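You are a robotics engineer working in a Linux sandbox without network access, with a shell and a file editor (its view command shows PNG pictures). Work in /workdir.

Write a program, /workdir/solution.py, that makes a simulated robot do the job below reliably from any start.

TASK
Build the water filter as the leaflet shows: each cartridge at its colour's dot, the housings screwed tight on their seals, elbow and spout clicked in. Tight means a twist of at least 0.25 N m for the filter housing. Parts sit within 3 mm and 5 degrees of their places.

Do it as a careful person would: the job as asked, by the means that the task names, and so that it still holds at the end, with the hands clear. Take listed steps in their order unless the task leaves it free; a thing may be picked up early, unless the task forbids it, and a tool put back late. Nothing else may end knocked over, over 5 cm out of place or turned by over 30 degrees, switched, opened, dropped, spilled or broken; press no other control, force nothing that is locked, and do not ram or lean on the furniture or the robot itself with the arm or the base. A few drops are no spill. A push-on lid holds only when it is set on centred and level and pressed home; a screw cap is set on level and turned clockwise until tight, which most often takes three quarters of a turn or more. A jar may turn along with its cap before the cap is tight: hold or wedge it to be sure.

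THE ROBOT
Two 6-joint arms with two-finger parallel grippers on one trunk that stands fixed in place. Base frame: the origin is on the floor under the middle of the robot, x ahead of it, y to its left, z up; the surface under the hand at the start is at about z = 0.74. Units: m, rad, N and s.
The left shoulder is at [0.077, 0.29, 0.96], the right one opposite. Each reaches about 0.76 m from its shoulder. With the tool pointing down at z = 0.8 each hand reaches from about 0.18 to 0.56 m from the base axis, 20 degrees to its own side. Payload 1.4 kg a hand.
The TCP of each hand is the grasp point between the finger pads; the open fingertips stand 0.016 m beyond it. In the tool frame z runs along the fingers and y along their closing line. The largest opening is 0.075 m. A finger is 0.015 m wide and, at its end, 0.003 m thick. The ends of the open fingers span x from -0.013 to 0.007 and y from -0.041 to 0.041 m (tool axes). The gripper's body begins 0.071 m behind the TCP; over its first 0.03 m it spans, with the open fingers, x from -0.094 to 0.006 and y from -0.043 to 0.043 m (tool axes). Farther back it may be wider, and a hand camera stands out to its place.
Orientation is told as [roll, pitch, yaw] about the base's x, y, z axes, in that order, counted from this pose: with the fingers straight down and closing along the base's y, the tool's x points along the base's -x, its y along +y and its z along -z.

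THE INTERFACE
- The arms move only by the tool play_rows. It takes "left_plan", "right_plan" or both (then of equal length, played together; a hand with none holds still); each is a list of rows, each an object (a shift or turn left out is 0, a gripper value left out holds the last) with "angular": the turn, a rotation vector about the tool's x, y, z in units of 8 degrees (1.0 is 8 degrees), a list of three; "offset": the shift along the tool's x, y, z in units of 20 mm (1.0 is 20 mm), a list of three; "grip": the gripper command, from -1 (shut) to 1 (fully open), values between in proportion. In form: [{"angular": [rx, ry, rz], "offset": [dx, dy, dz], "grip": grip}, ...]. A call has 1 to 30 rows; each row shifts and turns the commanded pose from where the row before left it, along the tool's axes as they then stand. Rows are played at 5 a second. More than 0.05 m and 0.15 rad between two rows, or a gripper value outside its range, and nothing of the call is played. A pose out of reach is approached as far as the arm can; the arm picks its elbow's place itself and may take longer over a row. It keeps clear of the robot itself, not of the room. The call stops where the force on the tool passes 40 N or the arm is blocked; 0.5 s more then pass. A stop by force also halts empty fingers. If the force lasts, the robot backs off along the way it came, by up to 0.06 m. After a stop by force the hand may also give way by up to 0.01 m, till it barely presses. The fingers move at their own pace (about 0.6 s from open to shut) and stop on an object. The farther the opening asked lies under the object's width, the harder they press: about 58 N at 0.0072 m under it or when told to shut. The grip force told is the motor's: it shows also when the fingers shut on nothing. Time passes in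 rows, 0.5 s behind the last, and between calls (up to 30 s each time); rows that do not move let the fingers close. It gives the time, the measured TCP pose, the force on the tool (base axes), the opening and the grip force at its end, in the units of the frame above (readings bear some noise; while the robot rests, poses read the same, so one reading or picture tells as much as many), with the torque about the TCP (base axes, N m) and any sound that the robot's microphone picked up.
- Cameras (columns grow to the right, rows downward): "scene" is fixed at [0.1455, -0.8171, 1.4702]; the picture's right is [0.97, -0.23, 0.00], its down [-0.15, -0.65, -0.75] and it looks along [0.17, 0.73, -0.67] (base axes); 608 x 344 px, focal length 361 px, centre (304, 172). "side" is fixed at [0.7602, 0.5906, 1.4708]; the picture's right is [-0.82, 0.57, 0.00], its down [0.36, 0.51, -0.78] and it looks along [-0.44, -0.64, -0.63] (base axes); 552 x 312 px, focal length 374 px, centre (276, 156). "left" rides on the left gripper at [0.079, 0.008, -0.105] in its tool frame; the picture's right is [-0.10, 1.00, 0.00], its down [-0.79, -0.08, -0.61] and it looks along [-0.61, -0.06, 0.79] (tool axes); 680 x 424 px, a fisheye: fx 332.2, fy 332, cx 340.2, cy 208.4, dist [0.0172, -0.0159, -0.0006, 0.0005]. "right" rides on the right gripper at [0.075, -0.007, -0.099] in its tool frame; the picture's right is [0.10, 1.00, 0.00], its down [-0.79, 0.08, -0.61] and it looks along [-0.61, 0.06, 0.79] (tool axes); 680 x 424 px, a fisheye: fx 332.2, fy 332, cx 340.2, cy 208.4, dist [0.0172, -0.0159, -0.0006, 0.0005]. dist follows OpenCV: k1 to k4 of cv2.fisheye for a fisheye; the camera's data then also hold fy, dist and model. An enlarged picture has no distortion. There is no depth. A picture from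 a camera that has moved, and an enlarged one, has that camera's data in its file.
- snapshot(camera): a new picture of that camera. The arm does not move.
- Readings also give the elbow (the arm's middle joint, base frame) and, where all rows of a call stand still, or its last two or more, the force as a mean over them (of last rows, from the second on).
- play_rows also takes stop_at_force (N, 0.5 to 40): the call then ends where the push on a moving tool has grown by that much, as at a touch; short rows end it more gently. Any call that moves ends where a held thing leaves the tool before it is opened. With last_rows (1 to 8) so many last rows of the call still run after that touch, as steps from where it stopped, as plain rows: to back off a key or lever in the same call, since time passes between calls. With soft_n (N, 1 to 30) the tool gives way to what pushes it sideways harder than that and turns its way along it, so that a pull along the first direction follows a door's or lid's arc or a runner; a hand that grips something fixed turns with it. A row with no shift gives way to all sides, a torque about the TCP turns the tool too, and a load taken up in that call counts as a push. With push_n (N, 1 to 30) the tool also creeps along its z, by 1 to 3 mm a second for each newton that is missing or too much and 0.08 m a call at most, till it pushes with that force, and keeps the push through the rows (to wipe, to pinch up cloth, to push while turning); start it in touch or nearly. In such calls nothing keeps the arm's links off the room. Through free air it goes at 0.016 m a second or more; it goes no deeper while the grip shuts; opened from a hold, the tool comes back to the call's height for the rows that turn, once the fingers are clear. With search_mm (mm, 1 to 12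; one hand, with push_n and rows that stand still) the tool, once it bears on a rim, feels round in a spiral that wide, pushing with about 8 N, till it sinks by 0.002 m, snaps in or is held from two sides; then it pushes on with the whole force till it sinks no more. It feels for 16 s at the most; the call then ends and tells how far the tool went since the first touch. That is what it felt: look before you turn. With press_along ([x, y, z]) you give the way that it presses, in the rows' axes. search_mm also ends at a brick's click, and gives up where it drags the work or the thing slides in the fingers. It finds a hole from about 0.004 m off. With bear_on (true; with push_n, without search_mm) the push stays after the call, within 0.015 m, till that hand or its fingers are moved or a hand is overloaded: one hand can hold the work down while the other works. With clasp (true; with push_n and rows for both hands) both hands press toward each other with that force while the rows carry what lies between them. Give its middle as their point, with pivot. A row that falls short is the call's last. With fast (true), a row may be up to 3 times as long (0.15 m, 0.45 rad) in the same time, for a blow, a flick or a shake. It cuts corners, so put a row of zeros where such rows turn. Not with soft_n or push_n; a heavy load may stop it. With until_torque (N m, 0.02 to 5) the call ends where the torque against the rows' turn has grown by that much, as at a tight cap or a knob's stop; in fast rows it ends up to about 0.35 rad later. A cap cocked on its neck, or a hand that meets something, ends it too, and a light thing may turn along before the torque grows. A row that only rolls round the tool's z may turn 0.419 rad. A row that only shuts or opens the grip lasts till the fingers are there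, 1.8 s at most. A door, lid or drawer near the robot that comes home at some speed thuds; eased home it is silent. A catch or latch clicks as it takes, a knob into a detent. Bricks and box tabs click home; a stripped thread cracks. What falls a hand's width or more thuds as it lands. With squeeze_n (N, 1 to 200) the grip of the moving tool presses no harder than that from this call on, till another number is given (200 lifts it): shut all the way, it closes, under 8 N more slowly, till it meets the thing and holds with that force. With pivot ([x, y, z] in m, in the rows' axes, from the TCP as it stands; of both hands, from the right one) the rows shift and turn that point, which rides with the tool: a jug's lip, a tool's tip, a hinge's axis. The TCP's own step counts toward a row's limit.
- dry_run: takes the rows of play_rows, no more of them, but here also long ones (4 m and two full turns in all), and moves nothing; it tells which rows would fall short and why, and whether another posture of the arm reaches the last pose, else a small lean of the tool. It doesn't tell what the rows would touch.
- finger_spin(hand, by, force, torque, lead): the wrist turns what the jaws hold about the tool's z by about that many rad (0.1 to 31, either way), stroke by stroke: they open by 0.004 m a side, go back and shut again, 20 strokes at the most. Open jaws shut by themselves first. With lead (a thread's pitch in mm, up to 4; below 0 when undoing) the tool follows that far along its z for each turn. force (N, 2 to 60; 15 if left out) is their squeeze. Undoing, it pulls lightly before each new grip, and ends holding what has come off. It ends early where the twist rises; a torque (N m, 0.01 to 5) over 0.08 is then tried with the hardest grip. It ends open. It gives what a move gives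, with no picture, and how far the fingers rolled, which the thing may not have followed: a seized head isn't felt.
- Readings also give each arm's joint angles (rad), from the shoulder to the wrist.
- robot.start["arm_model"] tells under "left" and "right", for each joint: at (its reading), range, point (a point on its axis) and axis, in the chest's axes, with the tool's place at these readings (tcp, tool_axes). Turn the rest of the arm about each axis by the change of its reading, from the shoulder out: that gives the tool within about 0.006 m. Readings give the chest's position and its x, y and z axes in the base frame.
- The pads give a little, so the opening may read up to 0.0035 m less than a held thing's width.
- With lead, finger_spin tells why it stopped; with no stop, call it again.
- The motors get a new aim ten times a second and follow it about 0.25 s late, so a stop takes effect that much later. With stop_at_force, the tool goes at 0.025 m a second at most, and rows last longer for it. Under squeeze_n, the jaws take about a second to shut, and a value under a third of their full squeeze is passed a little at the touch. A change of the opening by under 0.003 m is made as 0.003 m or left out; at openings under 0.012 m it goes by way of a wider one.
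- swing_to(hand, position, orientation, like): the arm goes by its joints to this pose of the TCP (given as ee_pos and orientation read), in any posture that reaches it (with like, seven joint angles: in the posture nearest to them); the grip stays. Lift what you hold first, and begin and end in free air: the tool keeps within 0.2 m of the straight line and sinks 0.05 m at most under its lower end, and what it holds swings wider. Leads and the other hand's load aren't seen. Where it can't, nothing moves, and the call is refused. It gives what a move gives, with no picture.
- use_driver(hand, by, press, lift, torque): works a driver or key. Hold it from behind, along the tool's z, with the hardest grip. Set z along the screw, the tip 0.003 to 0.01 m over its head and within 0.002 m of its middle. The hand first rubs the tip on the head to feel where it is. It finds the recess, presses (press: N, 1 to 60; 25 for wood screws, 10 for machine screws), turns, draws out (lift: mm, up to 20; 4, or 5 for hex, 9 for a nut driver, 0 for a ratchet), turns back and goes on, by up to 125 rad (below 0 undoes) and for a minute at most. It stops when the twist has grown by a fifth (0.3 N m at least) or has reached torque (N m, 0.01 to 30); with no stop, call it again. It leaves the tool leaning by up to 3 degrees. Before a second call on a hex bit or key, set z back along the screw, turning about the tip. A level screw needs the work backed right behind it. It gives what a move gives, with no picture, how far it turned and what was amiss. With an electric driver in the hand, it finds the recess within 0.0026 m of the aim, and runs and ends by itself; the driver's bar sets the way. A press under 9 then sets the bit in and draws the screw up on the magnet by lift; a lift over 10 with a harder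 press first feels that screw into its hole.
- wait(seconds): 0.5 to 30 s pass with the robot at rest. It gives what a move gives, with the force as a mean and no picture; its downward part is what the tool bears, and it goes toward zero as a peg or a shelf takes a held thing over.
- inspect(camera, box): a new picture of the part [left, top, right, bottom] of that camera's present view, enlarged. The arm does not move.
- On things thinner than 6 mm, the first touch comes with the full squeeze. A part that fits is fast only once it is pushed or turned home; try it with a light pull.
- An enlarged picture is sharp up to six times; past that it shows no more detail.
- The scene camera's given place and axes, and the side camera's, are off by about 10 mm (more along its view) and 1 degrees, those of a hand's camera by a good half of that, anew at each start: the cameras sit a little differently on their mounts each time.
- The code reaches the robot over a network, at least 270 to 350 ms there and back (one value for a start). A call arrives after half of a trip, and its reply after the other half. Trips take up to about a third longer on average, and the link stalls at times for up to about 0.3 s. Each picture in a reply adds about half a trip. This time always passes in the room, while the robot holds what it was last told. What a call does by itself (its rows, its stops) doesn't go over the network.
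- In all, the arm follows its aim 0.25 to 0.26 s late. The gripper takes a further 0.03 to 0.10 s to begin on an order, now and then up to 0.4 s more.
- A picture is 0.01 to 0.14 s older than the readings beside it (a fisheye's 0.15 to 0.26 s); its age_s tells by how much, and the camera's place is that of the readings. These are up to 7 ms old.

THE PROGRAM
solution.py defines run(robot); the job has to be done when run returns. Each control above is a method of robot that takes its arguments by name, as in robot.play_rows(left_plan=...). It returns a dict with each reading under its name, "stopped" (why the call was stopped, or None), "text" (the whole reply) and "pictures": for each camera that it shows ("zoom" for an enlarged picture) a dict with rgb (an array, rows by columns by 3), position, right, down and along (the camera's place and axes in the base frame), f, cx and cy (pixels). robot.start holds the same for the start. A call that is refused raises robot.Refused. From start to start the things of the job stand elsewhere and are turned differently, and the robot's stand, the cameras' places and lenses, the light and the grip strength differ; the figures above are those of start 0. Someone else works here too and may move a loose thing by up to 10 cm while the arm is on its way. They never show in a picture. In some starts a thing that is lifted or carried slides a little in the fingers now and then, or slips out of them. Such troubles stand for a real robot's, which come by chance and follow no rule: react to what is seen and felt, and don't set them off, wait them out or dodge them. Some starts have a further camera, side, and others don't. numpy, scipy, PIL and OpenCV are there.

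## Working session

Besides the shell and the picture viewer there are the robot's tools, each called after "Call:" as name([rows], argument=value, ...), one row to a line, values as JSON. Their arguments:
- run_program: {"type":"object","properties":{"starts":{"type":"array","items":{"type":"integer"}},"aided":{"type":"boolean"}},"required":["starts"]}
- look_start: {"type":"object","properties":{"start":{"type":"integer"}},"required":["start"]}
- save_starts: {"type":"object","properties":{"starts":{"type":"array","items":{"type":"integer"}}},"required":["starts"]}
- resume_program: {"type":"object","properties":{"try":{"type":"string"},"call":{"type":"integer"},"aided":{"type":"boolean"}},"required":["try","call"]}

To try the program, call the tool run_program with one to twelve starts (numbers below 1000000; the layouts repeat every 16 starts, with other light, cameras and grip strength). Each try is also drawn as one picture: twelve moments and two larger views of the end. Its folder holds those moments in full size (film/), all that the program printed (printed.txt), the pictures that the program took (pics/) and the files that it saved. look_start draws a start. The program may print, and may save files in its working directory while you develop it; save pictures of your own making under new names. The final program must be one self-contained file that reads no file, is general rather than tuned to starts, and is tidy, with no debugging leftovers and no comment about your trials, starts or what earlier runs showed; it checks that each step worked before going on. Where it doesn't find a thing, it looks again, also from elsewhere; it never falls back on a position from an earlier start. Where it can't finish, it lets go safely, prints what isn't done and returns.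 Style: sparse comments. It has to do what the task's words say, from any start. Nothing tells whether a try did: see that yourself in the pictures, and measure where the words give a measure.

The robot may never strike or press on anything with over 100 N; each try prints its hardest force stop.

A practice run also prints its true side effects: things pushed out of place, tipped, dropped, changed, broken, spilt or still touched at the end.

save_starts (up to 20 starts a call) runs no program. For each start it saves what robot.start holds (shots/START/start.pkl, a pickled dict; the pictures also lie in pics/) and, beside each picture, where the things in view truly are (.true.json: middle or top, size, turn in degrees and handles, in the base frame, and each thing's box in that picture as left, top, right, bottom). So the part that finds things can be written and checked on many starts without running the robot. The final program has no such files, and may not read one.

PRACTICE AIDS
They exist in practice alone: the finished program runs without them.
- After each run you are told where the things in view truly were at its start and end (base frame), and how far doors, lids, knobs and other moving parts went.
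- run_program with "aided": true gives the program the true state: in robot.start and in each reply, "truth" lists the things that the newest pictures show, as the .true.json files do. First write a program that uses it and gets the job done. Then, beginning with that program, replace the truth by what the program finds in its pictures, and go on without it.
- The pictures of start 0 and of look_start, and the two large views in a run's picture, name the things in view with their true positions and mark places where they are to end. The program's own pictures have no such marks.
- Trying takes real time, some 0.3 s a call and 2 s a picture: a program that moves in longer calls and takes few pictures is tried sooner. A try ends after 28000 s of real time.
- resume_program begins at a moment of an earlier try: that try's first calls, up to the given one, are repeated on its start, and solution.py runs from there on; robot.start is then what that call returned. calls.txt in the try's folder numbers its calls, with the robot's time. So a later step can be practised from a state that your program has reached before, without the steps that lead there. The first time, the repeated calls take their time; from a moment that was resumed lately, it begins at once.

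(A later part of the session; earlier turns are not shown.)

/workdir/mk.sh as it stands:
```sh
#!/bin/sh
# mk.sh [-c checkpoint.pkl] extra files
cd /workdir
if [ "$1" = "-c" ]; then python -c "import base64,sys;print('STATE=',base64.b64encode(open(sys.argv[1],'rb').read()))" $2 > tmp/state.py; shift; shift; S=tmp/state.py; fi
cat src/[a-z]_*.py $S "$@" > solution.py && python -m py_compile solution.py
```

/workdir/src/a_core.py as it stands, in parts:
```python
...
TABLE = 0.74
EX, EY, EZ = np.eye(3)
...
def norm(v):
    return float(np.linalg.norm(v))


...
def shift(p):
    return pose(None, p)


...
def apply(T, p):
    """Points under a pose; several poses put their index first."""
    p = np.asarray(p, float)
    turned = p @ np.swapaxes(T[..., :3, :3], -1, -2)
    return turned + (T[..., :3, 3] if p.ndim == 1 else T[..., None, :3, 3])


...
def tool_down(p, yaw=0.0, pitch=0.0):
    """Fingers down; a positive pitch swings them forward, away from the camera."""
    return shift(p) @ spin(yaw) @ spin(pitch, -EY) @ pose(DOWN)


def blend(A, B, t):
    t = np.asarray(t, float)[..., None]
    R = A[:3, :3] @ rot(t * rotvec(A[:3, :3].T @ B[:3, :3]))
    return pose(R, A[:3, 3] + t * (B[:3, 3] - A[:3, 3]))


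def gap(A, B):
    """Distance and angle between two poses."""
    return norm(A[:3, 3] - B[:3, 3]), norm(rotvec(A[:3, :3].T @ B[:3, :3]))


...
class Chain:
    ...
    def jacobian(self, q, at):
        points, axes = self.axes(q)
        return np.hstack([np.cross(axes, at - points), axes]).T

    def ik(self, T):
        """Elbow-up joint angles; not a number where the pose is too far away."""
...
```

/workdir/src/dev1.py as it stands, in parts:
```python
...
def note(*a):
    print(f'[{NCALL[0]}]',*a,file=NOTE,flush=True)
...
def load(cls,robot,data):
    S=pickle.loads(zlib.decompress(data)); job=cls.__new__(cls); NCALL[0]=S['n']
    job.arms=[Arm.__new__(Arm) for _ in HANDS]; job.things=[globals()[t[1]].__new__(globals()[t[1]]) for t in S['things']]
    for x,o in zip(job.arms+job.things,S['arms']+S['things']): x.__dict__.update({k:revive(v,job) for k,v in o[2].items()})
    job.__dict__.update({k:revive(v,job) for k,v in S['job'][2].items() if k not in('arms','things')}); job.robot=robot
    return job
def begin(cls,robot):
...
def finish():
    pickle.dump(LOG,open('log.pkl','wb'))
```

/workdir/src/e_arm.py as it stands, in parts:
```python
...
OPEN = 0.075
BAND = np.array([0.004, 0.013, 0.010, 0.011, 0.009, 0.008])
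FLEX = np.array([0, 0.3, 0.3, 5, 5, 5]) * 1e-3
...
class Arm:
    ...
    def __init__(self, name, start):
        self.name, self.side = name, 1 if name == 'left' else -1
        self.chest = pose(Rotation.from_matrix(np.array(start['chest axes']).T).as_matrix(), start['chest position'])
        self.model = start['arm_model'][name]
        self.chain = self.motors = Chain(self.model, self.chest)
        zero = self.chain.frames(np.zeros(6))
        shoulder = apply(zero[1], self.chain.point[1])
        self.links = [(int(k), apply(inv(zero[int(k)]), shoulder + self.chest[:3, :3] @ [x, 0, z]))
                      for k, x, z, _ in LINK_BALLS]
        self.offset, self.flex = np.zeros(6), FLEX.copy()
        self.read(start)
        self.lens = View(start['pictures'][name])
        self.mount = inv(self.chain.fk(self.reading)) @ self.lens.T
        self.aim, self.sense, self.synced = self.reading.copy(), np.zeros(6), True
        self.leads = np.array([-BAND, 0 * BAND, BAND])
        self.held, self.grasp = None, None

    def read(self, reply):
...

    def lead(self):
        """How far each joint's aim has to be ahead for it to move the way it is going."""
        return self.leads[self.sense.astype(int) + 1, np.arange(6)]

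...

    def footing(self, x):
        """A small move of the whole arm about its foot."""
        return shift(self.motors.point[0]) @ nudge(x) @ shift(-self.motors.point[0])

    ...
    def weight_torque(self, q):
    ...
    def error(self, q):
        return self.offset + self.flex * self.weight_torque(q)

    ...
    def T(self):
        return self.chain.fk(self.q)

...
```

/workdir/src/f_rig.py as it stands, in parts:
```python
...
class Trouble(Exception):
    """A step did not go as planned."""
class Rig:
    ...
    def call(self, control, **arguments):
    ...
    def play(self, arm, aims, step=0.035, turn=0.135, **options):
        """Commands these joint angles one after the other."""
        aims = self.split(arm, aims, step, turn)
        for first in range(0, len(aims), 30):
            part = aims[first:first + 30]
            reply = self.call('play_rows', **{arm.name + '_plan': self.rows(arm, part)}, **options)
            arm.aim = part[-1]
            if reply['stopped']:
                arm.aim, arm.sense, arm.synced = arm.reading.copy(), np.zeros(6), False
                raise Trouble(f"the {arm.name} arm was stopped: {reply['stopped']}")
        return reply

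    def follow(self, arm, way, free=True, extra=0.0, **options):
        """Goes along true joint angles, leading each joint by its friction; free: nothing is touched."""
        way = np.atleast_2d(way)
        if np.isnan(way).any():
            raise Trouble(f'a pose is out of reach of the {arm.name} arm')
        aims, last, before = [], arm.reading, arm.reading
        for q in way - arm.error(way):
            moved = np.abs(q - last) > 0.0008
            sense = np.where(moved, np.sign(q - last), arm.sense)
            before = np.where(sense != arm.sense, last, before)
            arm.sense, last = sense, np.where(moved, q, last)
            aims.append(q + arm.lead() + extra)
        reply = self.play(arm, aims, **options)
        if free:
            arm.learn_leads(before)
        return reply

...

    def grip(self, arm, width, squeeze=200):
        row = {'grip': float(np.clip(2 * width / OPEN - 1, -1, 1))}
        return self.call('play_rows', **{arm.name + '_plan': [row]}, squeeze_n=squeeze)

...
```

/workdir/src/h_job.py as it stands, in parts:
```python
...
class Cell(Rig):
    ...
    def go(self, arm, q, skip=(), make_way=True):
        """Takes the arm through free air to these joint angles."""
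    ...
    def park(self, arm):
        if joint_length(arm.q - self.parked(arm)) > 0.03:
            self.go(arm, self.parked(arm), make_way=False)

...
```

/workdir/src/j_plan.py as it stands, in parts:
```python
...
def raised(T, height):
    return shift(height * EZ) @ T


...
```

```bash
cd /workdir && cat > tmp/k2.py <<'E'
import pickle,sys,numpy as np
np.set_printoptions(precision=1,suppress=True,linewidth=200,formatter={'float':lambda x:'%6.1f'%x})
L=[l for l in pickle.load(open(sys.argv[1]+'/log.pkl','rb')) if l.get('arm')=='right' and int(sys.argv[2])<=l['n']<=int(sys.argv[3])]
z=L[0]['reading']
for l in L:
    print(l['n'],l['k'].get('right_plan'),(l['aim']-z)*1e3,(l['reading']-z)*1e3,(l['aim']-l['reading'])*1e3,100*l['J'].T@np.r_[l['r']['right_force'],l['r']['right_moment']])
E
python tmp/k2.py runs/011_start16 58 104
```

```text
59 10 [   0.9  -13.6    5.2  -14.9    5.4    0.7] [   0.0    0.0    0.0    0.0    0.0    0.0] [   0.9  -13.6    5.2  -14.9    5.4    0.7] [ -31.3  -23.4  -53.8  -34.3    7.2   -9.3]
60 1 [  -9.7   17.1  -10.4  -16.1  -10.5  -14.9] [  -5.7    2.2    2.2   -6.9   -9.6   -8.2] [  -4.0   14.9  -12.6   -9.2   -0.9   -6.7] [ -35.4   65.0  205.3  159.8   17.0   -6.1]
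61 1 [  -1.9  -12.8  -11.9    7.4    4.2   -3.2] [  -1.6   -0.1   -2.0    0.1    1.4   -4.3] [  -0.3  -12.7   -9.9    7.3    2.8    1.2] [  -3.0   81.5  -21.7  -81.7   -3.3    7.2]
62 1 [  -9.0   16.6  -12.2  -13.2   -6.0  -13.9] [  -6.0    3.3   -1.3  -13.7   -3.1   -9.9] [  -3.0   13.4  -10.9    0.5   -2.9   -3.9] [  -3.8   99.3  282.4  200.4    0.1    5.2]
63 1 [  -3.7  -11.9  -12.2    6.0    2.2   -4.5] [  -1.6   -0.2   -2.1    0.1    1.5   -3.8] [  -2.1  -11.7  -10.1    5.9    0.7   -0.7] [  16.7  -52.9 -227.6 -176.3   -6.3    1.7]
64 1 [  -8.2   15.5  -12.2   -6.2   -5.3  -11.8] [  -4.5    2.5   -3.5    0.3   -1.1   -4.6] [  -3.6   13.0   -8.7   -6.5   -4.2   -7.2] [  12.5  104.6  200.4  124.7   -6.4   -4.7]
65 1 [  -8.2  -11.0    3.7   -7.9   -5.8  -13.0] [  -5.8    0.4   -3.4    0.4   -0.9   -4.8] [  -2.3  -11.4    7.1   -8.3   -4.9   -8.2] [   3.2  -22.8  -94.2  -75.8    1.2    5.6]
66 1 [ -10.4   21.9  -21.2   -7.9   -6.6  -16.2] [  -6.7   12.3  -17.6    2.3   -2.9  -10.6] [  -3.6    9.6   -3.7  -10.2   -3.8   -5.7] [  18.7  116.7  327.8  235.6   -5.5    3.2]
67 1 [ -10.4   -3.3   -3.8   -9.5   -6.6   -8.1] [  -5.8   10.4  -18.8    1.6   -1.0   -8.4] [  -4.6  -13.7   15.0  -11.2   -5.6    0.3] [  -9.8    1.3  -58.3  -55.0    7.1   -0.2]
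68 1 [ -10.4   -3.3   -2.3  -11.2   -6.6   -8.2] [  -6.0   10.6  -18.7    2.1   -1.1   -8.5] [  -4.3  -13.9   16.3  -13.3   -5.5    0.3] [  31.3  -52.1 -132.3  -92.1   -9.3    5.5]
69 1 [ -10.4   -5.2   -0.8  -12.8   -8.0   -8.2] [  -5.9   10.3  -15.9    2.0   -0.8   -9.1] [  -4.5  -15.6   15.1  -14.8   -7.2    0.9] [ -22.4  -26.6 -123.9  -98.9   11.0    1.9]
70 1 [ -10.4   -7.2    1.8  -14.5   -9.3   -8.2] [  -4.9   10.4  -15.9    1.9   -0.7   -8.7] [  -5.5  -17.6   17.7  -16.4   -8.6    0.5] [  40.4  -78.6 -188.7 -128.9   -8.9    4.1]
71 1 [ -10.4   -9.1    3.3  -16.1  -10.7   -8.2] [  -6.2    3.8   -4.4   -2.9   -5.0   -8.5] [  -4.1  -12.9    7.8  -13.2   -5.7    0.3] [  29.1  -43.3 -164.5 -127.0   -8.1   12.6]
72 1 [  -2.1   22.9  -21.9    7.9    1.1   -3.6] [  -3.4    9.9  -12.3    6.7   -4.6   -8.2] [   1.3   13.0   -9.6    1.2    5.7    4.6] [  -2.0   61.1  179.7  134.8   -1.8   -7.1]
73 1 [  -1.2   24.0  -24.0  -13.1    2.5   -2.4] [  -1.1   15.7  -19.6   -3.5   -1.1   -3.8] [  -0.0    8.3   -4.4   -9.6    3.6    1.5] [ -27.6  -36.2    0.1   28.6   10.3  -10.2]
74 1 [  -1.5   -3.1   -5.2    4.5    2.6   -2.4] [  -1.1   14.6  -18.7    0.0    1.2   -3.7] [  -0.4  -17.6   13.5    4.5    1.3    1.3] [ -24.6  -14.8  -25.3  -23.0    1.2   -1.7]
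75 1 [  -1.5   -5.0   -3.7    5.2   -7.6   -2.4] [  -2.6   14.4  -18.7    7.3   -2.7   -3.9] [   1.1  -19.4   15.0   -2.1   -4.9    1.5] [ -11.2   30.5   45.5   18.3   11.7   -4.8]
76 1 [  -1.5   -7.0   -2.2  -10.4    1.2   -2.4] [  -3.1   12.5  -18.4    5.3   -1.0   -4.8] [   1.5  -19.4   16.2  -15.7    2.3    2.4] [  31.7    5.4  -42.8  -44.1  -14.3    7.8]
77 1 [  -1.5   -7.0   -0.7  -12.0    1.2   -2.4] [  -2.7   12.4  -18.5    5.4   -1.1   -4.7] [   1.2  -19.3   17.8  -17.4    2.3    2.3] [ -14.9   -4.1  -70.0  -64.2    5.1    1.7]
78 1 [  -0.9   -7.1    8.9  -21.6    1.2   -2.4] [  -2.9   11.8   -8.6   -1.4   -0.6   -4.6] [   2.0  -18.9   17.6  -20.2    1.8    2.3] [  -9.9  -45.2 -177.3 -134.4    4.0    5.4]
79 1 [  -0.9   -7.1    9.5  -24.9    1.2   -2.4] [  -1.4   11.7   -9.1   -0.2   -0.5   -4.8] [   0.4  -18.8   18.6  -24.7    1.7    2.4] [ -44.6  -86.3 -184.2 -120.7   18.2    2.8]
80 1 [  -0.9   -7.1    9.5  -26.5    1.2   -2.4] [  -1.4   11.8   -9.1   -0.2   -0.5   -4.8] [   0.4  -18.9   18.6  -26.3    1.7    2.4] [ -12.7  -52.7 -131.1  -87.4    4.3    2.6]
81 1 [  -0.9   -7.1   11.0  -28.2    1.2   -2.4] [  -1.7   11.9   -8.6   -3.0   -0.8   -4.3] [   0.8  -19.0   19.6  -25.2    2.0    1.9] [ -42.1  -69.3 -167.5 -114.0   19.0    0.7]
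82 1 [  -0.9   -7.1   11.0  -29.9    1.2   -2.4] [  -0.8    9.4    0.3  -13.9    0.8   -3.5] [  -0.1  -16.5   10.7  -16.0    0.4    1.2] [ -57.9   20.1   22.8   10.2   19.9  -17.9]
83 1 [  -5.4   21.5  -13.6   -6.5   -6.5   -2.4] [  -5.9   10.2   -4.8   -9.0   -5.2   -4.9] [   0.5   11.3   -8.8    2.4   -1.4    2.5] [   8.1   82.3  230.2  164.6   -1.4   -5.1]
84 1 [  -2.3  -10.9  -12.7   -2.9    0.7   -3.7] [  -1.6    5.4   -9.0   -5.5   -2.1   -3.3] [  -0.7  -16.2   -3.7    2.6    2.8   -0.4] [  -8.5   16.1  -33.4  -47.1    5.3   -4.3]
85 1 [  -4.3   16.4    8.9   -2.3    1.1  -11.7] [  -0.9    7.7    0.9   -6.6    0.7   -4.6] [  -3.4    8.7    8.0    4.3    0.3   -7.0] [ -44.5    3.4  102.1   88.2   14.4  -11.2]
86 1 [  -4.9  -10.2  -10.3   -2.3   -4.5  -11.7] [  -1.2    5.4   -6.6    0.5    1.0   -4.9] [  -3.7  -15.6   -3.7   -2.8   -5.5   -6.8] [  -5.3  175.8  231.7  102.5   -3.7   -1.8]
87 1 [  -5.5   15.6    5.3  -23.3   -5.9  -11.7] [  -2.8    7.5   -6.3   -8.6    1.0   -4.3] [  -2.7    8.2   11.7  -14.8   -6.9   -7.4] [   5.5  -26.0   21.9   42.9    2.7   -3.1]
88 1 [  -5.5   -9.6    6.8   -5.3   -7.2  -11.7] [  -4.8    5.7   -6.6   -5.0   -1.3   -8.8] [  -0.7  -15.3   13.4   -0.3   -6.0   -2.9] [  16.7  -34.6 -132.5 -104.5   -4.5   10.3]
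89 1 [  -3.3   -9.6    8.3   -5.0   -7.4   -3.7] [  -6.0    5.3    0.0   -4.9   -3.1   -8.2] [   2.8  -14.8    8.3   -0.1   -4.3    4.5] [  25.3   -2.1   27.9   20.9   -5.5    9.1]
90 4 [  -2.6   16.9   82.2  -99.7   -0.2   -2.4] [  -1.3    6.9   70.1  -85.3    1.1   -5.3] [  -1.3   10.0   12.2  -14.4   -1.4    2.9] [  24.4  -89.9 -105.7  -35.8   -9.5    0.2]
91 1 [  -5.4   16.9   83.3  -83.8   -7.3   -2.3] [  -4.9   10.1   73.5  -79.6   -4.8   -6.5] [  -0.5    6.8    9.9   -4.1   -2.6    4.1] [   7.1   -1.4   79.3   71.7    1.7   -5.3]
92 1 [  -3.6   -7.7   67.6  -98.5   -1.8   -2.3] [  -1.1    9.6   64.6  -84.8   -0.8   -3.6] [  -2.5  -17.3    2.9  -13.7   -1.0    1.3] [ -18.9   78.8   96.8   44.7    3.4   -6.2]
93 1 [  -4.3   -9.6   82.4  -85.5   -2.2   -9.4] [  -3.4    7.2   66.4  -83.8   -3.0   -4.7] [  -0.9  -16.8   16.0   -1.7    0.8   -4.8] [   3.9  -43.5 -178.8 -138.5    0.1   10.7]
94 1 [  -4.1   15.8   83.9  -85.5   -2.2   -9.4] [  -2.6    9.2   73.7  -83.5   -2.8   -4.6] [  -1.5    6.6   10.2   -2.0    0.6   -4.8] [ -27.3  -43.7  -34.7   -7.1   10.7   -0.1]
95 1 [  -4.1   -9.0   71.9  -85.5   -0.8   -9.4] [  -2.9    7.5   72.0  -81.0   -2.7   -4.8] [  -1.2  -16.5   -0.1   -4.5    1.9   -4.7] [   4.9   86.5  161.7   93.4   -4.6    1.9]
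96 1 [  -5.2   18.8   67.5  -96.8    0.1  -10.5] [  -0.7   11.8   65.8  -84.1   -0.7   -3.6] [  -4.5    6.9    1.7  -12.7    0.8   -6.9] [  -8.9   49.4  159.0  119.6    0.0  -12.8]
97 1 [  -5.8   18.8   78.4  -85.3   -5.8  -11.7] [  -4.6   12.1   66.2  -83.7   -4.4   -4.8] [  -1.2    6.7   12.1   -1.6   -1.4   -6.9] [ -10.7   -2.3   22.6   21.1    5.2   -1.3]
98 1 [  -5.5   18.8   79.9  -85.3   -0.6  -11.7] [  -4.7   12.0   66.2  -83.9   -2.8   -4.1] [  -0.8    6.8   13.7   -1.4    2.2   -7.5] [  10.6  -43.9  -26.5   -1.9   -3.6    2.2]
99 1 [  -5.5   18.8   81.4  -85.3   -0.6  -12.9] [  -4.8   12.4   66.4  -83.4   -2.4   -4.5] [  -0.7    6.3   14.9   -1.9    1.8   -8.4] [  -3.9   15.5   24.5   11.2   -1.3   -0.4]
100 1 [  -8.0   -7.1   84.9  -86.1   -1.5  -16.4] [  -6.2   10.3   66.2  -81.7   -4.9  -10.5] [  -1.8  -17.4   18.8   -4.4    3.3   -5.9] [  23.0  -70.7 -291.3 -225.5   -5.2   15.1]
101 1 [  -8.0   -7.1   86.4  -96.6   -1.5   -6.6] [  -3.7    8.8   67.8  -80.2   -2.4   -8.3] [  -4.4  -16.0   18.6  -16.4    0.9    1.7] [  14.1   -6.2 -124.6 -113.0   -3.4    3.3]
102 1 [  -8.0   17.2   86.4  -98.2   -1.7   -6.7] [  -3.3   11.0   72.0  -83.7   -1.3   -6.8] [  -4.8    6.2   14.5  -14.6   -0.4    0.2] [ -12.6   25.8  113.6   87.7    4.1   -8.6]
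103 1 [  -8.6   16.7   70.6  -98.0   -5.2  -15.2] [  -3.4   10.5   71.5  -84.0   -0.7   -8.5] [  -5.2    6.2   -0.9  -14.0   -4.5   -6.7] [   9.4   50.0  140.0  101.3   -5.4    1.1]
104 1 [  -9.2   16.7   69.1  -98.0   -6.5  -15.2] [  -6.3   10.2   71.6  -86.3   -2.9   -8.6] [  -2.9    6.5   -2.5  -11.6   -3.6   -6.6] [  33.4   27.4   62.7   42.6  -11.7    2.6]
```

```bash
cd /workdir && cat > exp3.py <<'E'
def run(robot):
    c=begin(Planner,robot); arm=c.right
    try:
        c.park(c.left)
        MIN=np.array([6,12,16,16,10,10])*1e-3; B=np.array([2.5,11,8,8,3.5,4])*1e-3
        for T in (tool_down([0.42,-0.15,0.98],0.1,0.4),tool_down([0.55,-0.05,0.92],0.5,0.8)):
          c.go(arm,arm.chain.ik(T))
          for nrow,hold in ((1,0),(3,0),(8,0)):
            T=shift([.001,.001,0])@T
            g=arm.chain.ik(T); g=g-arm.error(g); d=g-arm.chain.ik(shift(.006*EZ)@T)+arm.error(g); s=np.sign(d); amp=np.maximum(abs(d),MIN); lead=s*B
            note('rows',nrow,s,amp*1e3)
            for it in range(5):
                a=g+lead
                c.play(arm,[a-s*(amp+2*B),a-s*(amp+2*B),*[a-s*amp*(1-k/nrow) for k in range(nrow+1)]])
                e=g-arm.reading; lead=lead+e*(1 if it==0 else .7)
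                note((e*1e3).round(1),((T-arm.T)[:3,3]*1e3).round(2),((a-arm.reading)*1e3).round(1))
    except Exception: note(traceback.format_exc()); print('EXC')
    finish()
E
sh mk.sh -c runs/011_start20/ck0053.pkl src/dev1.py exp3.py; sed -n 50,56p runs/011_start20/calls.txt | cut -c1-150
```

```text
50 112.1 s play_rows
51 112.4 s snapshot
52 114.2 s play_rows
53 114.5 s snapshot
54 136.0 s snapshot
55 140.1 s play_rows
56 141.1 s play_rows
```

Call:
resume_program(try="runs/011_start20", call=53, aided=true)

```text
start 20: the program ran to its end; ended at 188 s after 32 calls; force stops 0; side effects: none; picture: runs/012_start20/film.png
truly, at the start (base frame, m): water filter base middle [0.491, 0.054, 0.77], turned -89.0 degrees; red seal middle [0.36, 0.074, 0.751], turned -90.0 degrees; white filter cartridge middle [0.456, -0.34, 0.789], turned 118.0 degrees; red seal middle [0.36, -0.016, 0.751], turned -90.0 degrees; black filter cartridge middle [0.372, -0.185, 0.789], turned -150.0 degrees; red seal middle [0.36, -0.106, 0.751], turned -90.0 degrees; green filter cartridge middle [0.357, -0.326, 0.789], turned 12.0 degrees; filter housing middle [0.356, 0.335, 0.769], turned 27.0 degrees; filter housing middle [0.505, 0.492, 0.769], turned 94.0 degrees; filter housing middle [0.508, 0.314, 0.769], turned 20.0 degrees; swan-neck spout middle [0.558, -0.195, 0.747], turned -94.0 degrees; blue inlet elbow middle [0.569, -0.308, 0.748], turned -119.0 degrees; wooden rest middle [0.36, -0.016, 0.744], turned -90.0 degrees; leaflet middle [0.718, 0.142, 0.873], turned -91.0 degrees
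truly, at the end (base frame, m): water filter base middle [0.491, 0.054, 0.77], turned -89.0 degrees; red seal middle [0.36, 0.074, 0.751], turned -90.0 degrees; white filter cartridge middle [0.456, -0.34, 0.789], turned 118.0 degrees; red seal middle [0.36, -0.016, 0.751], turned -90.0 degrees; black filter cartridge middle [0.372, -0.185, 0.789], turned -150.0 degrees; red seal middle [0.36, -0.106, 0.751], turned -90.0 degrees; green filter cartridge middle [0.357, -0.326, 0.789], turned 12.0 degrees; filter housing middle [0.356, 0.335, 0.769], turned 27.0 degrees; filter housing middle [0.505, 0.492, 0.769], turned 94.0 degrees; filter housing middle [0.508, 0.314, 0.769], turned 20.0 degrees; swan-neck spout middle [0.558, -0.195, 0.747], turned -94.0 degrees; blue inlet elbow middle [0.569, -0.308, 0.748], turned -119.0 degrees; leaflet middle [0.718, 0.142, 0.873], turned -91.0 degrees; wooden rest middle [0.36, -0.016, 0.744], turned -90.0 degrees
```

```bash
cd /workdir && cat runs/012_start20/note.txt
```

```text
[54] rows 1 [ 1. -1.  1. -1. -1.  1.] [ 6.     12.     24.7712 23.2398 10.     10.    ]
[55] [-1.2 -3.5 -4.  -0.6 -2.   1.5] [1.13 0.44 2.57] [  1.3 -14.5   4.   -8.6  -5.5   5.5]
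[56] [ 0.6 -4.4  1.6 -1.2  0.2 -3.8] [-0.07  0.03  1.23] [  2.  -18.9   5.6  -9.8  -5.4   1.7]
[57] [ 0.4 -3.7  8.9 -4.8  1.2  3.1] [-0.74 -0.24 -1.02] [  2.2 -21.2  14.  -14.2  -4.2   5.9]
[58] [ 0.7 -1.  -1.6  0.6  1.5  1.7] [0.36 0.24 0.84] [  2.7 -21.1   9.7 -12.3  -3.1   6.7]
[59] [-0.9  0.5  2.8 -0.8 -1.9  1.4] [-0.22 -0.09 -0.99] [  1.7 -20.3  13.  -13.2  -5.4   7.6]
[59] rows 3 [ 1. -1.  1. -1. -1.  1.] [ 6.     12.     24.8238 23.2547 10.     10.    ]
[60] [ 0.1 -4.8 10.4 -8.3 -3.1  4.3] [-0.55  0.54 -0.92] [  2.6 -15.8  18.4 -16.3  -6.6   8.3]
[61] [ 0.2 -2.5 -8.6  3.7  0.5 -2.9] [1.17 0.41 3.41] [  2.9 -18.3   9.7 -12.6  -6.1   5.4]
[62] [ 0.2  0.4 -1.8 -0.8  1.4 -2.7] [0.79 0.06 0.47] [  3.  -17.2  10.6 -14.5  -4.9   3.6]
[63] [ 1.8 -1.5  5.1 -3.1  1.7  4.4] [-0.44  0.46 -0.8 ] [  4.8 -18.7  16.2 -17.4  -3.6   8.8]
[64] [ 0.   0.5 -5.4  5.5  3.5 -0.7] [ 0.37 -0.49  1.22] [  4.3 -17.8   9.3 -11.   -0.6   6.7]
[64] rows 8 [ 1. -1.  1. -1. -1.  1.] [ 6.     12.     24.8781 23.2704 10.     10.    ]
[65] [ 1.7 -8.   5.7 -8.3  2.1  4.9] [0.44 0.74 1.73] [  4.2 -19.   13.7 -16.3  -1.4   8.9]
[66] [ 3.3  5.7 -8.7  7.5  4.2  1.9] [0.3  0.86 0.16] [  7.4 -13.3   5.   -8.8   2.8  10.8]
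[67] [-0.5 -3.2  7.  -9.9 -0.7 -1.7] [ 0.82  0.15 -0.38] [  5.9 -18.2  14.7 -20.9   0.9   8.6]
[68] [ 1.3 -1.6  1.8 -3.1  1.2  5.1] [0.31 0.69 0.25] [  7.4 -18.8  14.3 -21.1   2.3  14.2]
[69] [  1.1   9.3 -11.4   7.4   0.9  -1.6] [ 1.11  0.7  -0.38] [  8.1  -9.    2.3 -12.8   2.8  11. ]
[70] rows 1 [ 1.  1.  1. -1.  1.  1.] [ 6.    12.    16.    20.543 10.    10.   ]
[71] [ 3.4  6.1  1.5 -6.1  4.6  1.7] [ 0.14  1.32 -2.94] [  5.9  17.1   9.5 -14.1   8.1   5.7]
[72] [ 1.9  4.7 -7.4  6.2  4.2  0.7] [ 0.43  0.61 -0.43] [ 7.8 21.8  2.1 -7.9 12.3  6.5]
[73] [ 1.3  2.9 -3.2  2.1  4.6  1.1] [ 0.39  0.17 -0.54] [ 8.5 23.3  1.1 -7.6 15.6  7.4]
[74] [-1.9 -4.1  6.9 -8.  -2.6 -0.2] [ 0.38 -0.56  0.74] [  6.2  18.4   9.  -16.3  11.6   6.8]
[75] [-1.3 -3.7 -3.1  0.8 -2.3  2.3] [0.93 0.2  3.19] [  5.4  15.9   3.8 -13.1  10.1   9.2]
[75] rows 3 [ 1.  1.  1. -1.  1.  1.] [ 6.     12.     16.     20.5348 10.     10.    ]
[76] [ 1.6  3.  -3.5 -6.7  9.   3. ] [2.24 0.58 0.75] [  4.1  14.    4.5 -14.7  12.5   7. ]
[77] [2.3 2.8 0.5 2.7 7.5 5.1] [-0.65 -0.09 -2.01] [  6.4  16.8   4.9 -12.   20.   12. ]
[78] [-0.5  2.8 -3.6  0.5 -8.6 -2. ] [ 0.26  1.32 -0.1 ] [  5.3  18.8   1.2 -12.3   9.1   8.5]
[79] [ 0.2  2.5 -6.5  5.6 -1.6 -1.9] [0.41 0.52 0.45] [ 5.6 20.5 -4.2 -6.8 10.1  7.2]
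[80] [-0.   2.6  2.9 -3.1 -0.3 -2. ] [-0.03 -0.14 -1.99] [  5.5  22.4   0.6 -11.6  10.3   5.8]
[80] rows 8 [ 1.  1.  1. -1.  1.  1.] [ 6.     12.     16.     20.5276 10.     10.    ]
[81] [  2.3   6.6   0.9 -10.9  10.7   7.2] [ 1.74  0.61 -2.29] [  4.8  17.6   8.9 -18.9  14.2  11.2]
[82] [ 0.8 -0.6  1.8 -1.6 -3.3 -3.5] [-0.37  0.7  -0.06] [  5.6  17.   10.7 -20.5  10.9   7.6]
[83] [ 0.7 -1.  -1.3  1.6 -1.2 -0.8] [-0.07  0.54  0.9 ] [  6.   16.2   8.9 -18.4  10.7   7.9]
[84] [ 0.3 -0.8 -1.2  1.6 -3.  -1.4] [-0.13  0.58  0.77] [  6.1  15.6   8.1 -17.3   8.1   6.7]
[85] [-1.3 -2.5  5.9 -1.6 -2.9  0.1] [-0.74 -0.68 -0.58] [  4.7  13.4  14.3 -19.4   6.    7.3]
```

```bash
cd /workdir && cat > exp3.py <<'E'
def run(robot):
    c=begin(Planner,robot); arm=c.right
    try:
        c.park(c.left)
        T=tool_down([0.42,-0.15,0.98],0.1,0.4); c.go(arm,arm.chain.ik(T))
        for j,step,n in ((5,.002,14),(4,.002,12),(0,.001,12),(3,.004,14),(2,.004,14),(1,.004,14)):
            z=arm.reading.copy(); a=arm.aim.copy(); out=[]
            for k in range(n):
                a[j]+=step; c.play(arm,[a.copy()]); out.append((arm.reading-z)*1e3)
            out=np.array(out); note('joint',j,'lag0',round((a[j]-n*step-z[j])*1e3,1),out[:,j].round(1),'others',np.abs(out).max(0).round(1))
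        z=arm.reading.copy(); a=arm.aim.copy()
        for k in range(6):
            b=a+np.array([.03,.03,.03,.03,.03,.03]); c.play(arm,[b,b,a]); note('repeat',((a-arm.reading)*1e3).round(1))
        for k in range(6):
            b=a-np.array([.03,.03,.03,.03,.03,.03]); c.play(arm,[b,b,*np.linspace(b,a,9)[1:]]); note('repeat slow',((a-arm.reading)*1e3).round(1))
    except Exception: note(traceback.format_exc()); print('EXC')
    finish()
E
sh mk.sh -c runs/011_start20/ck0053.pkl src/dev1.py exp3.py
```

```text
(no output)
```

Call:
resume_program(try="runs/011_start20", call=53)

```text
start 20: the program ran to its end; ended at 227 s after 93 calls; force stops 0; side effects: none; picture: runs/013_start20/film.png
truly, at the start (base frame, m): water filter base middle [0.491, 0.054, 0.77], turned -89.0 degrees; red seal middle [0.36, 0.074, 0.751], turned -90.0 degrees; white filter cartridge middle [0.456, -0.34, 0.789], turned 118.0 degrees; red seal middle [0.36, -0.016, 0.751], turned -90.0 degrees; black filter cartridge middle [0.372, -0.185, 0.789], turned -150.0 degrees; red seal middle [0.36, -0.106, 0.751], turned -90.0 degrees; green filter cartridge middle [0.357, -0.326, 0.789], turned 12.0 degrees; filter housing middle [0.356, 0.335, 0.769], turned 27.0 degrees; filter housing middle [0.505, 0.492, 0.769], turned 94.0 degrees; filter housing middle [0.508, 0.314, 0.769], turned 20.0 degrees; swan-neck spout middle [0.558, -0.195, 0.747], turned -94.0 degrees; blue inlet elbow middle [0.569, -0.308, 0.748], turned -119.0 degrees; wooden rest middle [0.36, -0.016, 0.744], turned -90.0 degrees; leaflet middle [0.718, 0.142, 0.873], turned -91.0 degrees
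truly, at the end (base frame, m): water filter base middle [0.491, 0.054, 0.77], turned -89.0 degrees; red seal middle [0.36, 0.074, 0.751], turned -90.0 degrees; white filter cartridge middle [0.456, -0.34, 0.789], turned 118.0 degrees; red seal middle [0.36, -0.016, 0.751], turned -90.0 degrees; black filter cartridge middle [0.372, -0.185, 0.789], turned -150.0 degrees; red seal middle [0.36, -0.106, 0.751], turned -90.0 degrees; green filter cartridge middle [0.357, -0.326, 0.789], turned 12.0 degrees; filter housing middle [0.356, 0.335, 0.769], turned 27.0 degrees; filter housing middle [0.505, 0.492, 0.769], turned 94.0 degrees; filter housing middle [0.508, 0.314, 0.769], turned 20.0 degrees; swan-neck spout middle [0.558, -0.195, 0.747], turned -94.0 degrees; blue inlet elbow middle [0.569, -0.308, 0.748], turned -119.0 degrees; wooden rest middle [0.36, -0.016, 0.744], turned -90.0 degrees; leaflet middle [0.718, 0.142, 0.873], turned -91.0 degrees
```

```bash
cd /workdir && cat runs/013_start20/note.txt
```

```text
[68] joint 5 lag0 -8.4 [ 0.1  0.1  0.   0.   0.   0.   5.1  5.1  5.1  5.2  8.7  8.7  8.7 11.3] others [ 2.7  4.2  9.3  8.8  5.2 11.3]
[80] joint 4 lag0 5.7 [ 0.   0.  -0.  -0.1  8.9 10.8 10.7 10.7 19.3 18.6 18.3 18.4] others [ 1.7  2.9  3.2  5.1 19.3  3.3]
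[92] joint 0 lag0 1.1 [-0.   0.3  1.6  1.7  3.4  3.4  5.6  5.6  6.9 11.9 12.  12.1] others [12.1  0.8  0.6  1.9  8.2  6.7]
[106] joint 3 lag0 -5.6 [-0.4 -0.3  6.2  6.4 10.1 12.  12.  22.1 22.2 24.2 34.1 34.1 34.1 44.5] others [ 1.3  2.   0.6 44.5  1.7  0.8]
[120] joint 2 lag0 2.4 [ 0.   0.4  4.2  7.3 11.1 11.3 23.9 25.3 27.6 28.3 32.  35.7 43.9 48.7] others [ 2.5  1.7 48.7  9.3  2.9  0.6]
[134] joint 1 lag0 -9.9 [-1.4  0.2  0.   0.4  2.2  3.9 10.5 10.3 12.5 12.5 19.6 19.9 32.1 32.2] others [ 0.9 32.2  6.3  1.8  0.8  0.7]
[135] repeat [ -7.6 -18.5  -9.7 -16.7  -3.   -8.4]
[136] repeat [ -5.9 -18.1  -7.3 -15.6  -3.   -8.7]
[137] repeat [ -4.4 -17.8  -7.8 -13.6  -3.8  -1.2]
[138] repeat [ -3.2 -17.4  -0.1 -13.7  -1.9  -3.3]
[139] repeat [ -6.  -15.8  -6.9 -15.3  -2.5  -6.3]
[140] repeat [ -4.3 -15.6  -1.4 -18.8  -1.9  -6.8]
[141] repeat slow [ 0.8 11.1 12.5  5.6 10.2  6. ]
[142] repeat slow [ 2.4 10.4 10.6  2.1 11.5  2.1]
[143] repeat slow [-0.   9.6 12.2  2.8  9.4  3.9]
[144] repeat slow [ 2.   7.4 15.8 -1.5 11.   3.8]
[145] repeat slow [0.2 8.  9.3 5.5 6.8 3.9]
[146] repeat slow [ 2.7  7.7 12.2  3.6 11.7  7.3]
```

```bash
cd /workdir && python - <<'E'
p='src/e_arm.py'; s=open(p).read()
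s=s.replace("BAND = np.array([0.004, 0.013, 0.010, 0.011, 0.009, 0.008])","BAND = np.array([3.3, 12.5, 9, 9.5, 6, 5.5]) * 1e-3\nSTIFFNESS = np.array([80.0, 80, 80, 10, 10, 10])")
s=s.replace("""        self.aim, self.sense, self.synced = self.reading.copy(), np.zeros(6), True
        self.leads = np.array([-BAND, 0 * BAND, BAND])
""","""        self.aim, self.sense, self.torque = self.reading.copy(), np.zeros(6), np.zeros(6)
""")
a=s.index("    def lead(self):"); b=s.index("    def footing")
s=s[:a]+s[b:]
s=s.replace("return self.offset + self.flex * self.weight_torque(q)","return self.offset + self.flex * (self.weight_torque(q) - self.torque)")
open(p,'w').write(s)
p='src/f_rig.py'; s=open(p).read()
s=s.replace("arm.aim, arm.sense, arm.synced = arm.reading.copy(), np.zeros(6), False","arm.aim, arm.sense, arm.torque = arm.reading.copy(), np.zeros(6), np.zeros(6)")
a=s.index("    def follow("); b=s.index("    def grip(")
s=s[:a]+'''    def follow(self, arm, way, free=True, torque=0.0, **options):
        """Goes along true joint angles, leading each joint by its friction and by the torque that it is to give.

        free: nothing is touched, so what the arm falls short by is made up for in the next move.
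        """
        way = np.atleast_2d(way)
        if np.isnan(way).any():
            raise Trouble(f'a pose is out of reach of the {arm.name} arm')
        aims, last = [], arm.reading + arm.flex * 0
        last = arm.q
        for q, arm.torque in zip(way, np.broadcast_to(torque, way.shape)):
            moved = np.abs(q - last) > 0.0015
            arm.sense, last = np.where(moved, np.sign(q - last), arm.sense), np.where(moved, q, last)
            aims.append(q - arm.error(q) + arm.sense * BAND + arm.torque / STIFFNESS)
        reply = self.play(arm, aims, **options)
        if free:
            arm.aim = arm.aim + 0.6 * np.clip(arm.q - way[-1], -0.04, 0.04)
        return reply

    def line(self, arm, goal, step=0.012, turn=0.1, **options):
        start = arm.T
        distance, angle = gap(start, goal)
        n = int(max(distance / step, angle / turn)) + 1
        return self.follow(arm, arm.chain.ik(blend(start, goal, np.arange(1, n + 1) / n)), **options)

    def settle(self, arm, goal, way, within=0.001, point=(0, 0, 0), tries=4):
        """Comes up to a pose along this way again and again, till this point of the tool is where goal has it."""
        q, aim = arm.chain.ik(goal), apply(goal, point)
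        run_up = q - arm.chain.ik(shift(-0.005 * way) @ goal)
        run_up = np.where(run_up < 0, -1, 1) * np.maximum(np.abs(run_up), BAND)
        for _ in range(tries):
            miss = apply(arm.T, point) - aim
            if norm(miss - 0.6 * way * (way @ miss)) < within and gap(arm.T, goal)[1] < 0.015:
                break
            self.follow(arm, q - run_up * np.array([[1], [1], [0.5], [0]]))
        return norm(apply(arm.T, point) - aim)

'''+s[b:]
s=s.replace("        aims, last = [], arm.reading + arm.flex * 0\n        last = arm.q\n","        aims, last = [], arm.q\n")
open(p,'w').write(s)
E
cat > exp3.py <<'E'
def run(robot):
    c=begin(Planner,robot); arm=c.right
    for a in c.arms: a.torque=np.zeros(6)
    try:
        c.park(c.left); c.grip(arm,0)
        T=tool_down([0.45,-0.25,0.80],0.1,0.5); c.go(arm,arm.chain.ik(T))
        for d in ([0,0,0],[.002,0,0],[0,.002,0],[0,0,-.002],[-.001,-.001,.001],[0,0,-.02],[.001,0,0],[0,-.001,0],[0,0,-.01]):
            T=shift(d)@T; n=NCALL[0]; m=c.settle(arm,T,-EZ,.0006); note('settle',d,((arm.T-T)[:3,3]*1e3).round(1),NCALL[0]-n,round(gap(arm.T,T)[1],4))
        tip=lambda:apply(arm.T,[0.006,0,.0154])
        T=shift([0,0,TABLE-0.003-tip()[2]])@arm.T; c.line(arm,T,.003,free=False); note('touch',tip(),arm.force)
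        q=arm.q; r0=arm.reading.copy(); J=arm.chain.jacobian(q,tip()); last=0
        for F in (0,3,6,10,15,20,25,30,20,10,0):
            tq=np.linspace(last,F,4)[1:,None]*(J.T@np.r_[0,0,-1,0,0,0]); last=F
            c.follow(arm,[q]*3,False,tq); r=c.call('wait',seconds=.5); note(F,tip(),((arm.reading-r0)*1e3).round(0),((arm.aim-arm.reading)*1e3).round(0),arm.force,arm.moment,tq[-1].round(2))
        c.line(arm,raised(arm.T,.03))
    except Exception: note(traceback.format_exc()); print('EXC')
    finish()
E
sh mk.sh -c runs/011_start20/ck0053.pkl src/dev1.py exp3.py
```

```text
(no output)
```

Call:
resume_program(try="runs/011_start20", call=53)

```text
start 20: the program ran to its end; ended at 198 s after 53 calls; force stops 0; side effects: none; picture: runs/014_start20/film.png
truly, at the start (base frame, m): water filter base middle [0.491, 0.054, 0.77], turned -89.0 degrees; red seal middle [0.36, 0.074, 0.751], turned -90.0 degrees; white filter cartridge middle [0.456, -0.34, 0.789], turned 118.0 degrees; red seal middle [0.36, -0.016, 0.751], turned -90.0 degrees; black filter cartridge middle [0.372, -0.185, 0.789], turned -150.0 degrees; red seal middle [0.36, -0.106, 0.751], turned -90.0 degrees; green filter cartridge middle [0.357, -0.326, 0.789], turned 12.0 degrees; filter housing middle [0.356, 0.335, 0.769], turned 27.0 degrees; filter housing middle [0.505, 0.492, 0.769], turned 94.0 degrees; filter housing middle [0.508, 0.314, 0.769], turned 20.0 degrees; swan-neck spout middle [0.558, -0.195, 0.747], turned -94.0 degrees; blue inlet elbow middle [0.569, -0.308, 0.748], turned -119.0 degrees; wooden rest middle [0.36, -0.016, 0.744], turned -90.0 degrees; leaflet middle [0.718, 0.142, 0.873], turned -91.0 degrees
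truly, at the end (base frame, m): water filter base middle [0.491, 0.054, 0.77], turned -89.0 degrees; red seal middle [0.36, 0.074, 0.751], turned -90.0 degrees; white filter cartridge middle [0.456, -0.34, 0.789], turned 118.0 degrees; red seal middle [0.36, -0.016, 0.751], turned -90.0 degrees; black filter cartridge middle [0.372, -0.185, 0.789], turned -150.0 degrees; red seal middle [0.36, -0.106, 0.751], turned -90.0 degrees; green filter cartridge middle [0.357, -0.326, 0.789], turned 12.0 degrees; filter housing middle [0.356, 0.335, 0.769], turned 27.0 degrees; filter housing middle [0.505, 0.492, 0.769], turned 94.0 degrees; filter housing middle [0.508, 0.314, 0.769], turned 20.0 degrees; swan-neck spout middle [0.558, -0.195, 0.747], turned -94.0 degrees; blue inlet elbow middle [0.569, -0.308, 0.748], turned -119.0 degrees; wooden rest middle [0.36, -0.016, 0.744], turned -90.0 degrees
```

```bash
cd /workdir && cat runs/014_start20/note.txt
```

```text
[58] settle [0, 0, 0] [-0.5 -0.1 -0.5] 3 0.0038
[62] settle [0.002, 0, 0] [-0.9 -0.4 -1.2] 4 0.0043
[63] settle [0, 0.002, 0] [-0.2 -0.3 -0.1] 1 0.0038
[66] settle [0, 0, -0.002] [-0.2  0.2 -0.9] 3 0.0035
[70] settle [-0.001, -0.001, 0.001] [-0.5  0.2  0. ] 4 0.0023
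[73] settle [0, 0, -0.02] [ 0.1 -0.5  0.1] 3 0.0039
[77] settle [0.001, 0, 0] [-0.2 -0.1 -1.3] 4 0.0015
[78] settle [0, -0.001, 0] [-0.2  0.1  0.8] 1 0.0063
[82] settle [0, 0, -0.01] [-0.1 -0.6 -0.3] 4 0.0074
[83] touch [ 0.4523 -0.2508  0.7381] [-1.  -1.4  5.5]
[85] 0 [ 0.4523 -0.251   0.7382] [-0. -0. -0.  1.  0.  2.] [  4.  13.   9. -10.   5.   4.] [-0.4 -0.9  4.5] [0.05 0.02 0.08] [ 0.  0.  0.  0. -0.  0.]
[87] 3 [ 0.4528 -0.251   0.7384] [-1.  0.  1.  0. -0. -1.] [ 4. 27. 18. 16.  5. -4.] [-0.1  0.9  6.7] [ 0.01  0.15 -0.02] [ 0.01  1.13  0.71  0.23 -0.01  0.  ]
[89] 6 [ 0.453  -0.2505  0.7383] [ 0.  2.  1.  1. -1. -1.] [ 3. 41. 26. 60.  6. -4.] [-0.8 -0.5  8.4] [0.06 0.01 0.03] [ 0.02  2.26  1.41  0.46 -0.01  0.  ]
[91] 10 [ 0.453  -0.2502  0.7383] [ 0.  3.  2.  3. -3. -2.] [ 4. 60. 38. 91.  7. -4.] [-0.2  0.4 13.4] [0.11 0.   0.03] [ 0.03  3.76  2.36  0.77 -0.02  0.  ]
[93] 15 [ 0.453  -0.2498  0.7379] [ 1.  6.  3.  5. -3.  3.] [  3.  82.  52. 132.   5.   2.] [ 1.7 -0.8 17.5] [0.05 0.12 0.02] [ 0.05  5.64  3.53  1.16 -0.03  0.  ]
[95] 20 [ 0.4517 -0.2493  0.7372] [ 3.  8.  7.  7. -3.  2.] [  2. 105.  63. 172.   4.  -7.] [-1.8 -0.1 21.1] [ 0.13 -0.01  0.03] [ 0.07  7.52  4.71  1.54 -0.05  0.  ]
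[97] 25 [ 0.4512 -0.2502  0.7355] [-0. 17. -1. 22. -5.  2.] [ -2. 122.  68. 199.   5.  -7.] [-1.3  0.4 23.3] [ 0.09 -0.06  0.  ] [ 0.09  9.4   5.89  1.93 -0.06  0.  ]
[99] 30 [ 0.4519 -0.2497  0.7354] [-0. 19.  4. 15. -7.  2.] [ -2. 120.  97. 229.   5.  -7.] [ 4.8  2.3 24. ] [ 0.01  0.08 -0.01] [ 0.1  11.28  7.07  2.31 -0.07  0.  ]
[101] 20 [ 0.4519 -0.2512  0.7375] [-3.  8.  3. 15. -5. -0.] [  1.  80.  68. 164.   7.  -5.] [ 2.1  2.  17.9] [ 0.01 -0.05 -0.06] [ 0.07  7.52  4.71  1.54 -0.05  0.  ]
[103] 10 [ 0.4536 -0.2508  0.7391] [-2.  3. -3. 10. -3. -1.] [ 5. 35. 43. 84.  7. -4.] [2.2 0.4 8.2] [ 0.03  0.03 -0.07] [ 0.03  3.76  2.36  0.77 -0.02  0.  ]
[105] 0 [ 0.4525 -0.2514  0.7391] [-1. -4.  2.  0.  0. -1.] [ 5. -9.  7. -9.  6. -4.] [3.4 0.5 0.5] [0.02 0.1  0.07] [ 0.  0.  0.  0. -0.  0.]
```

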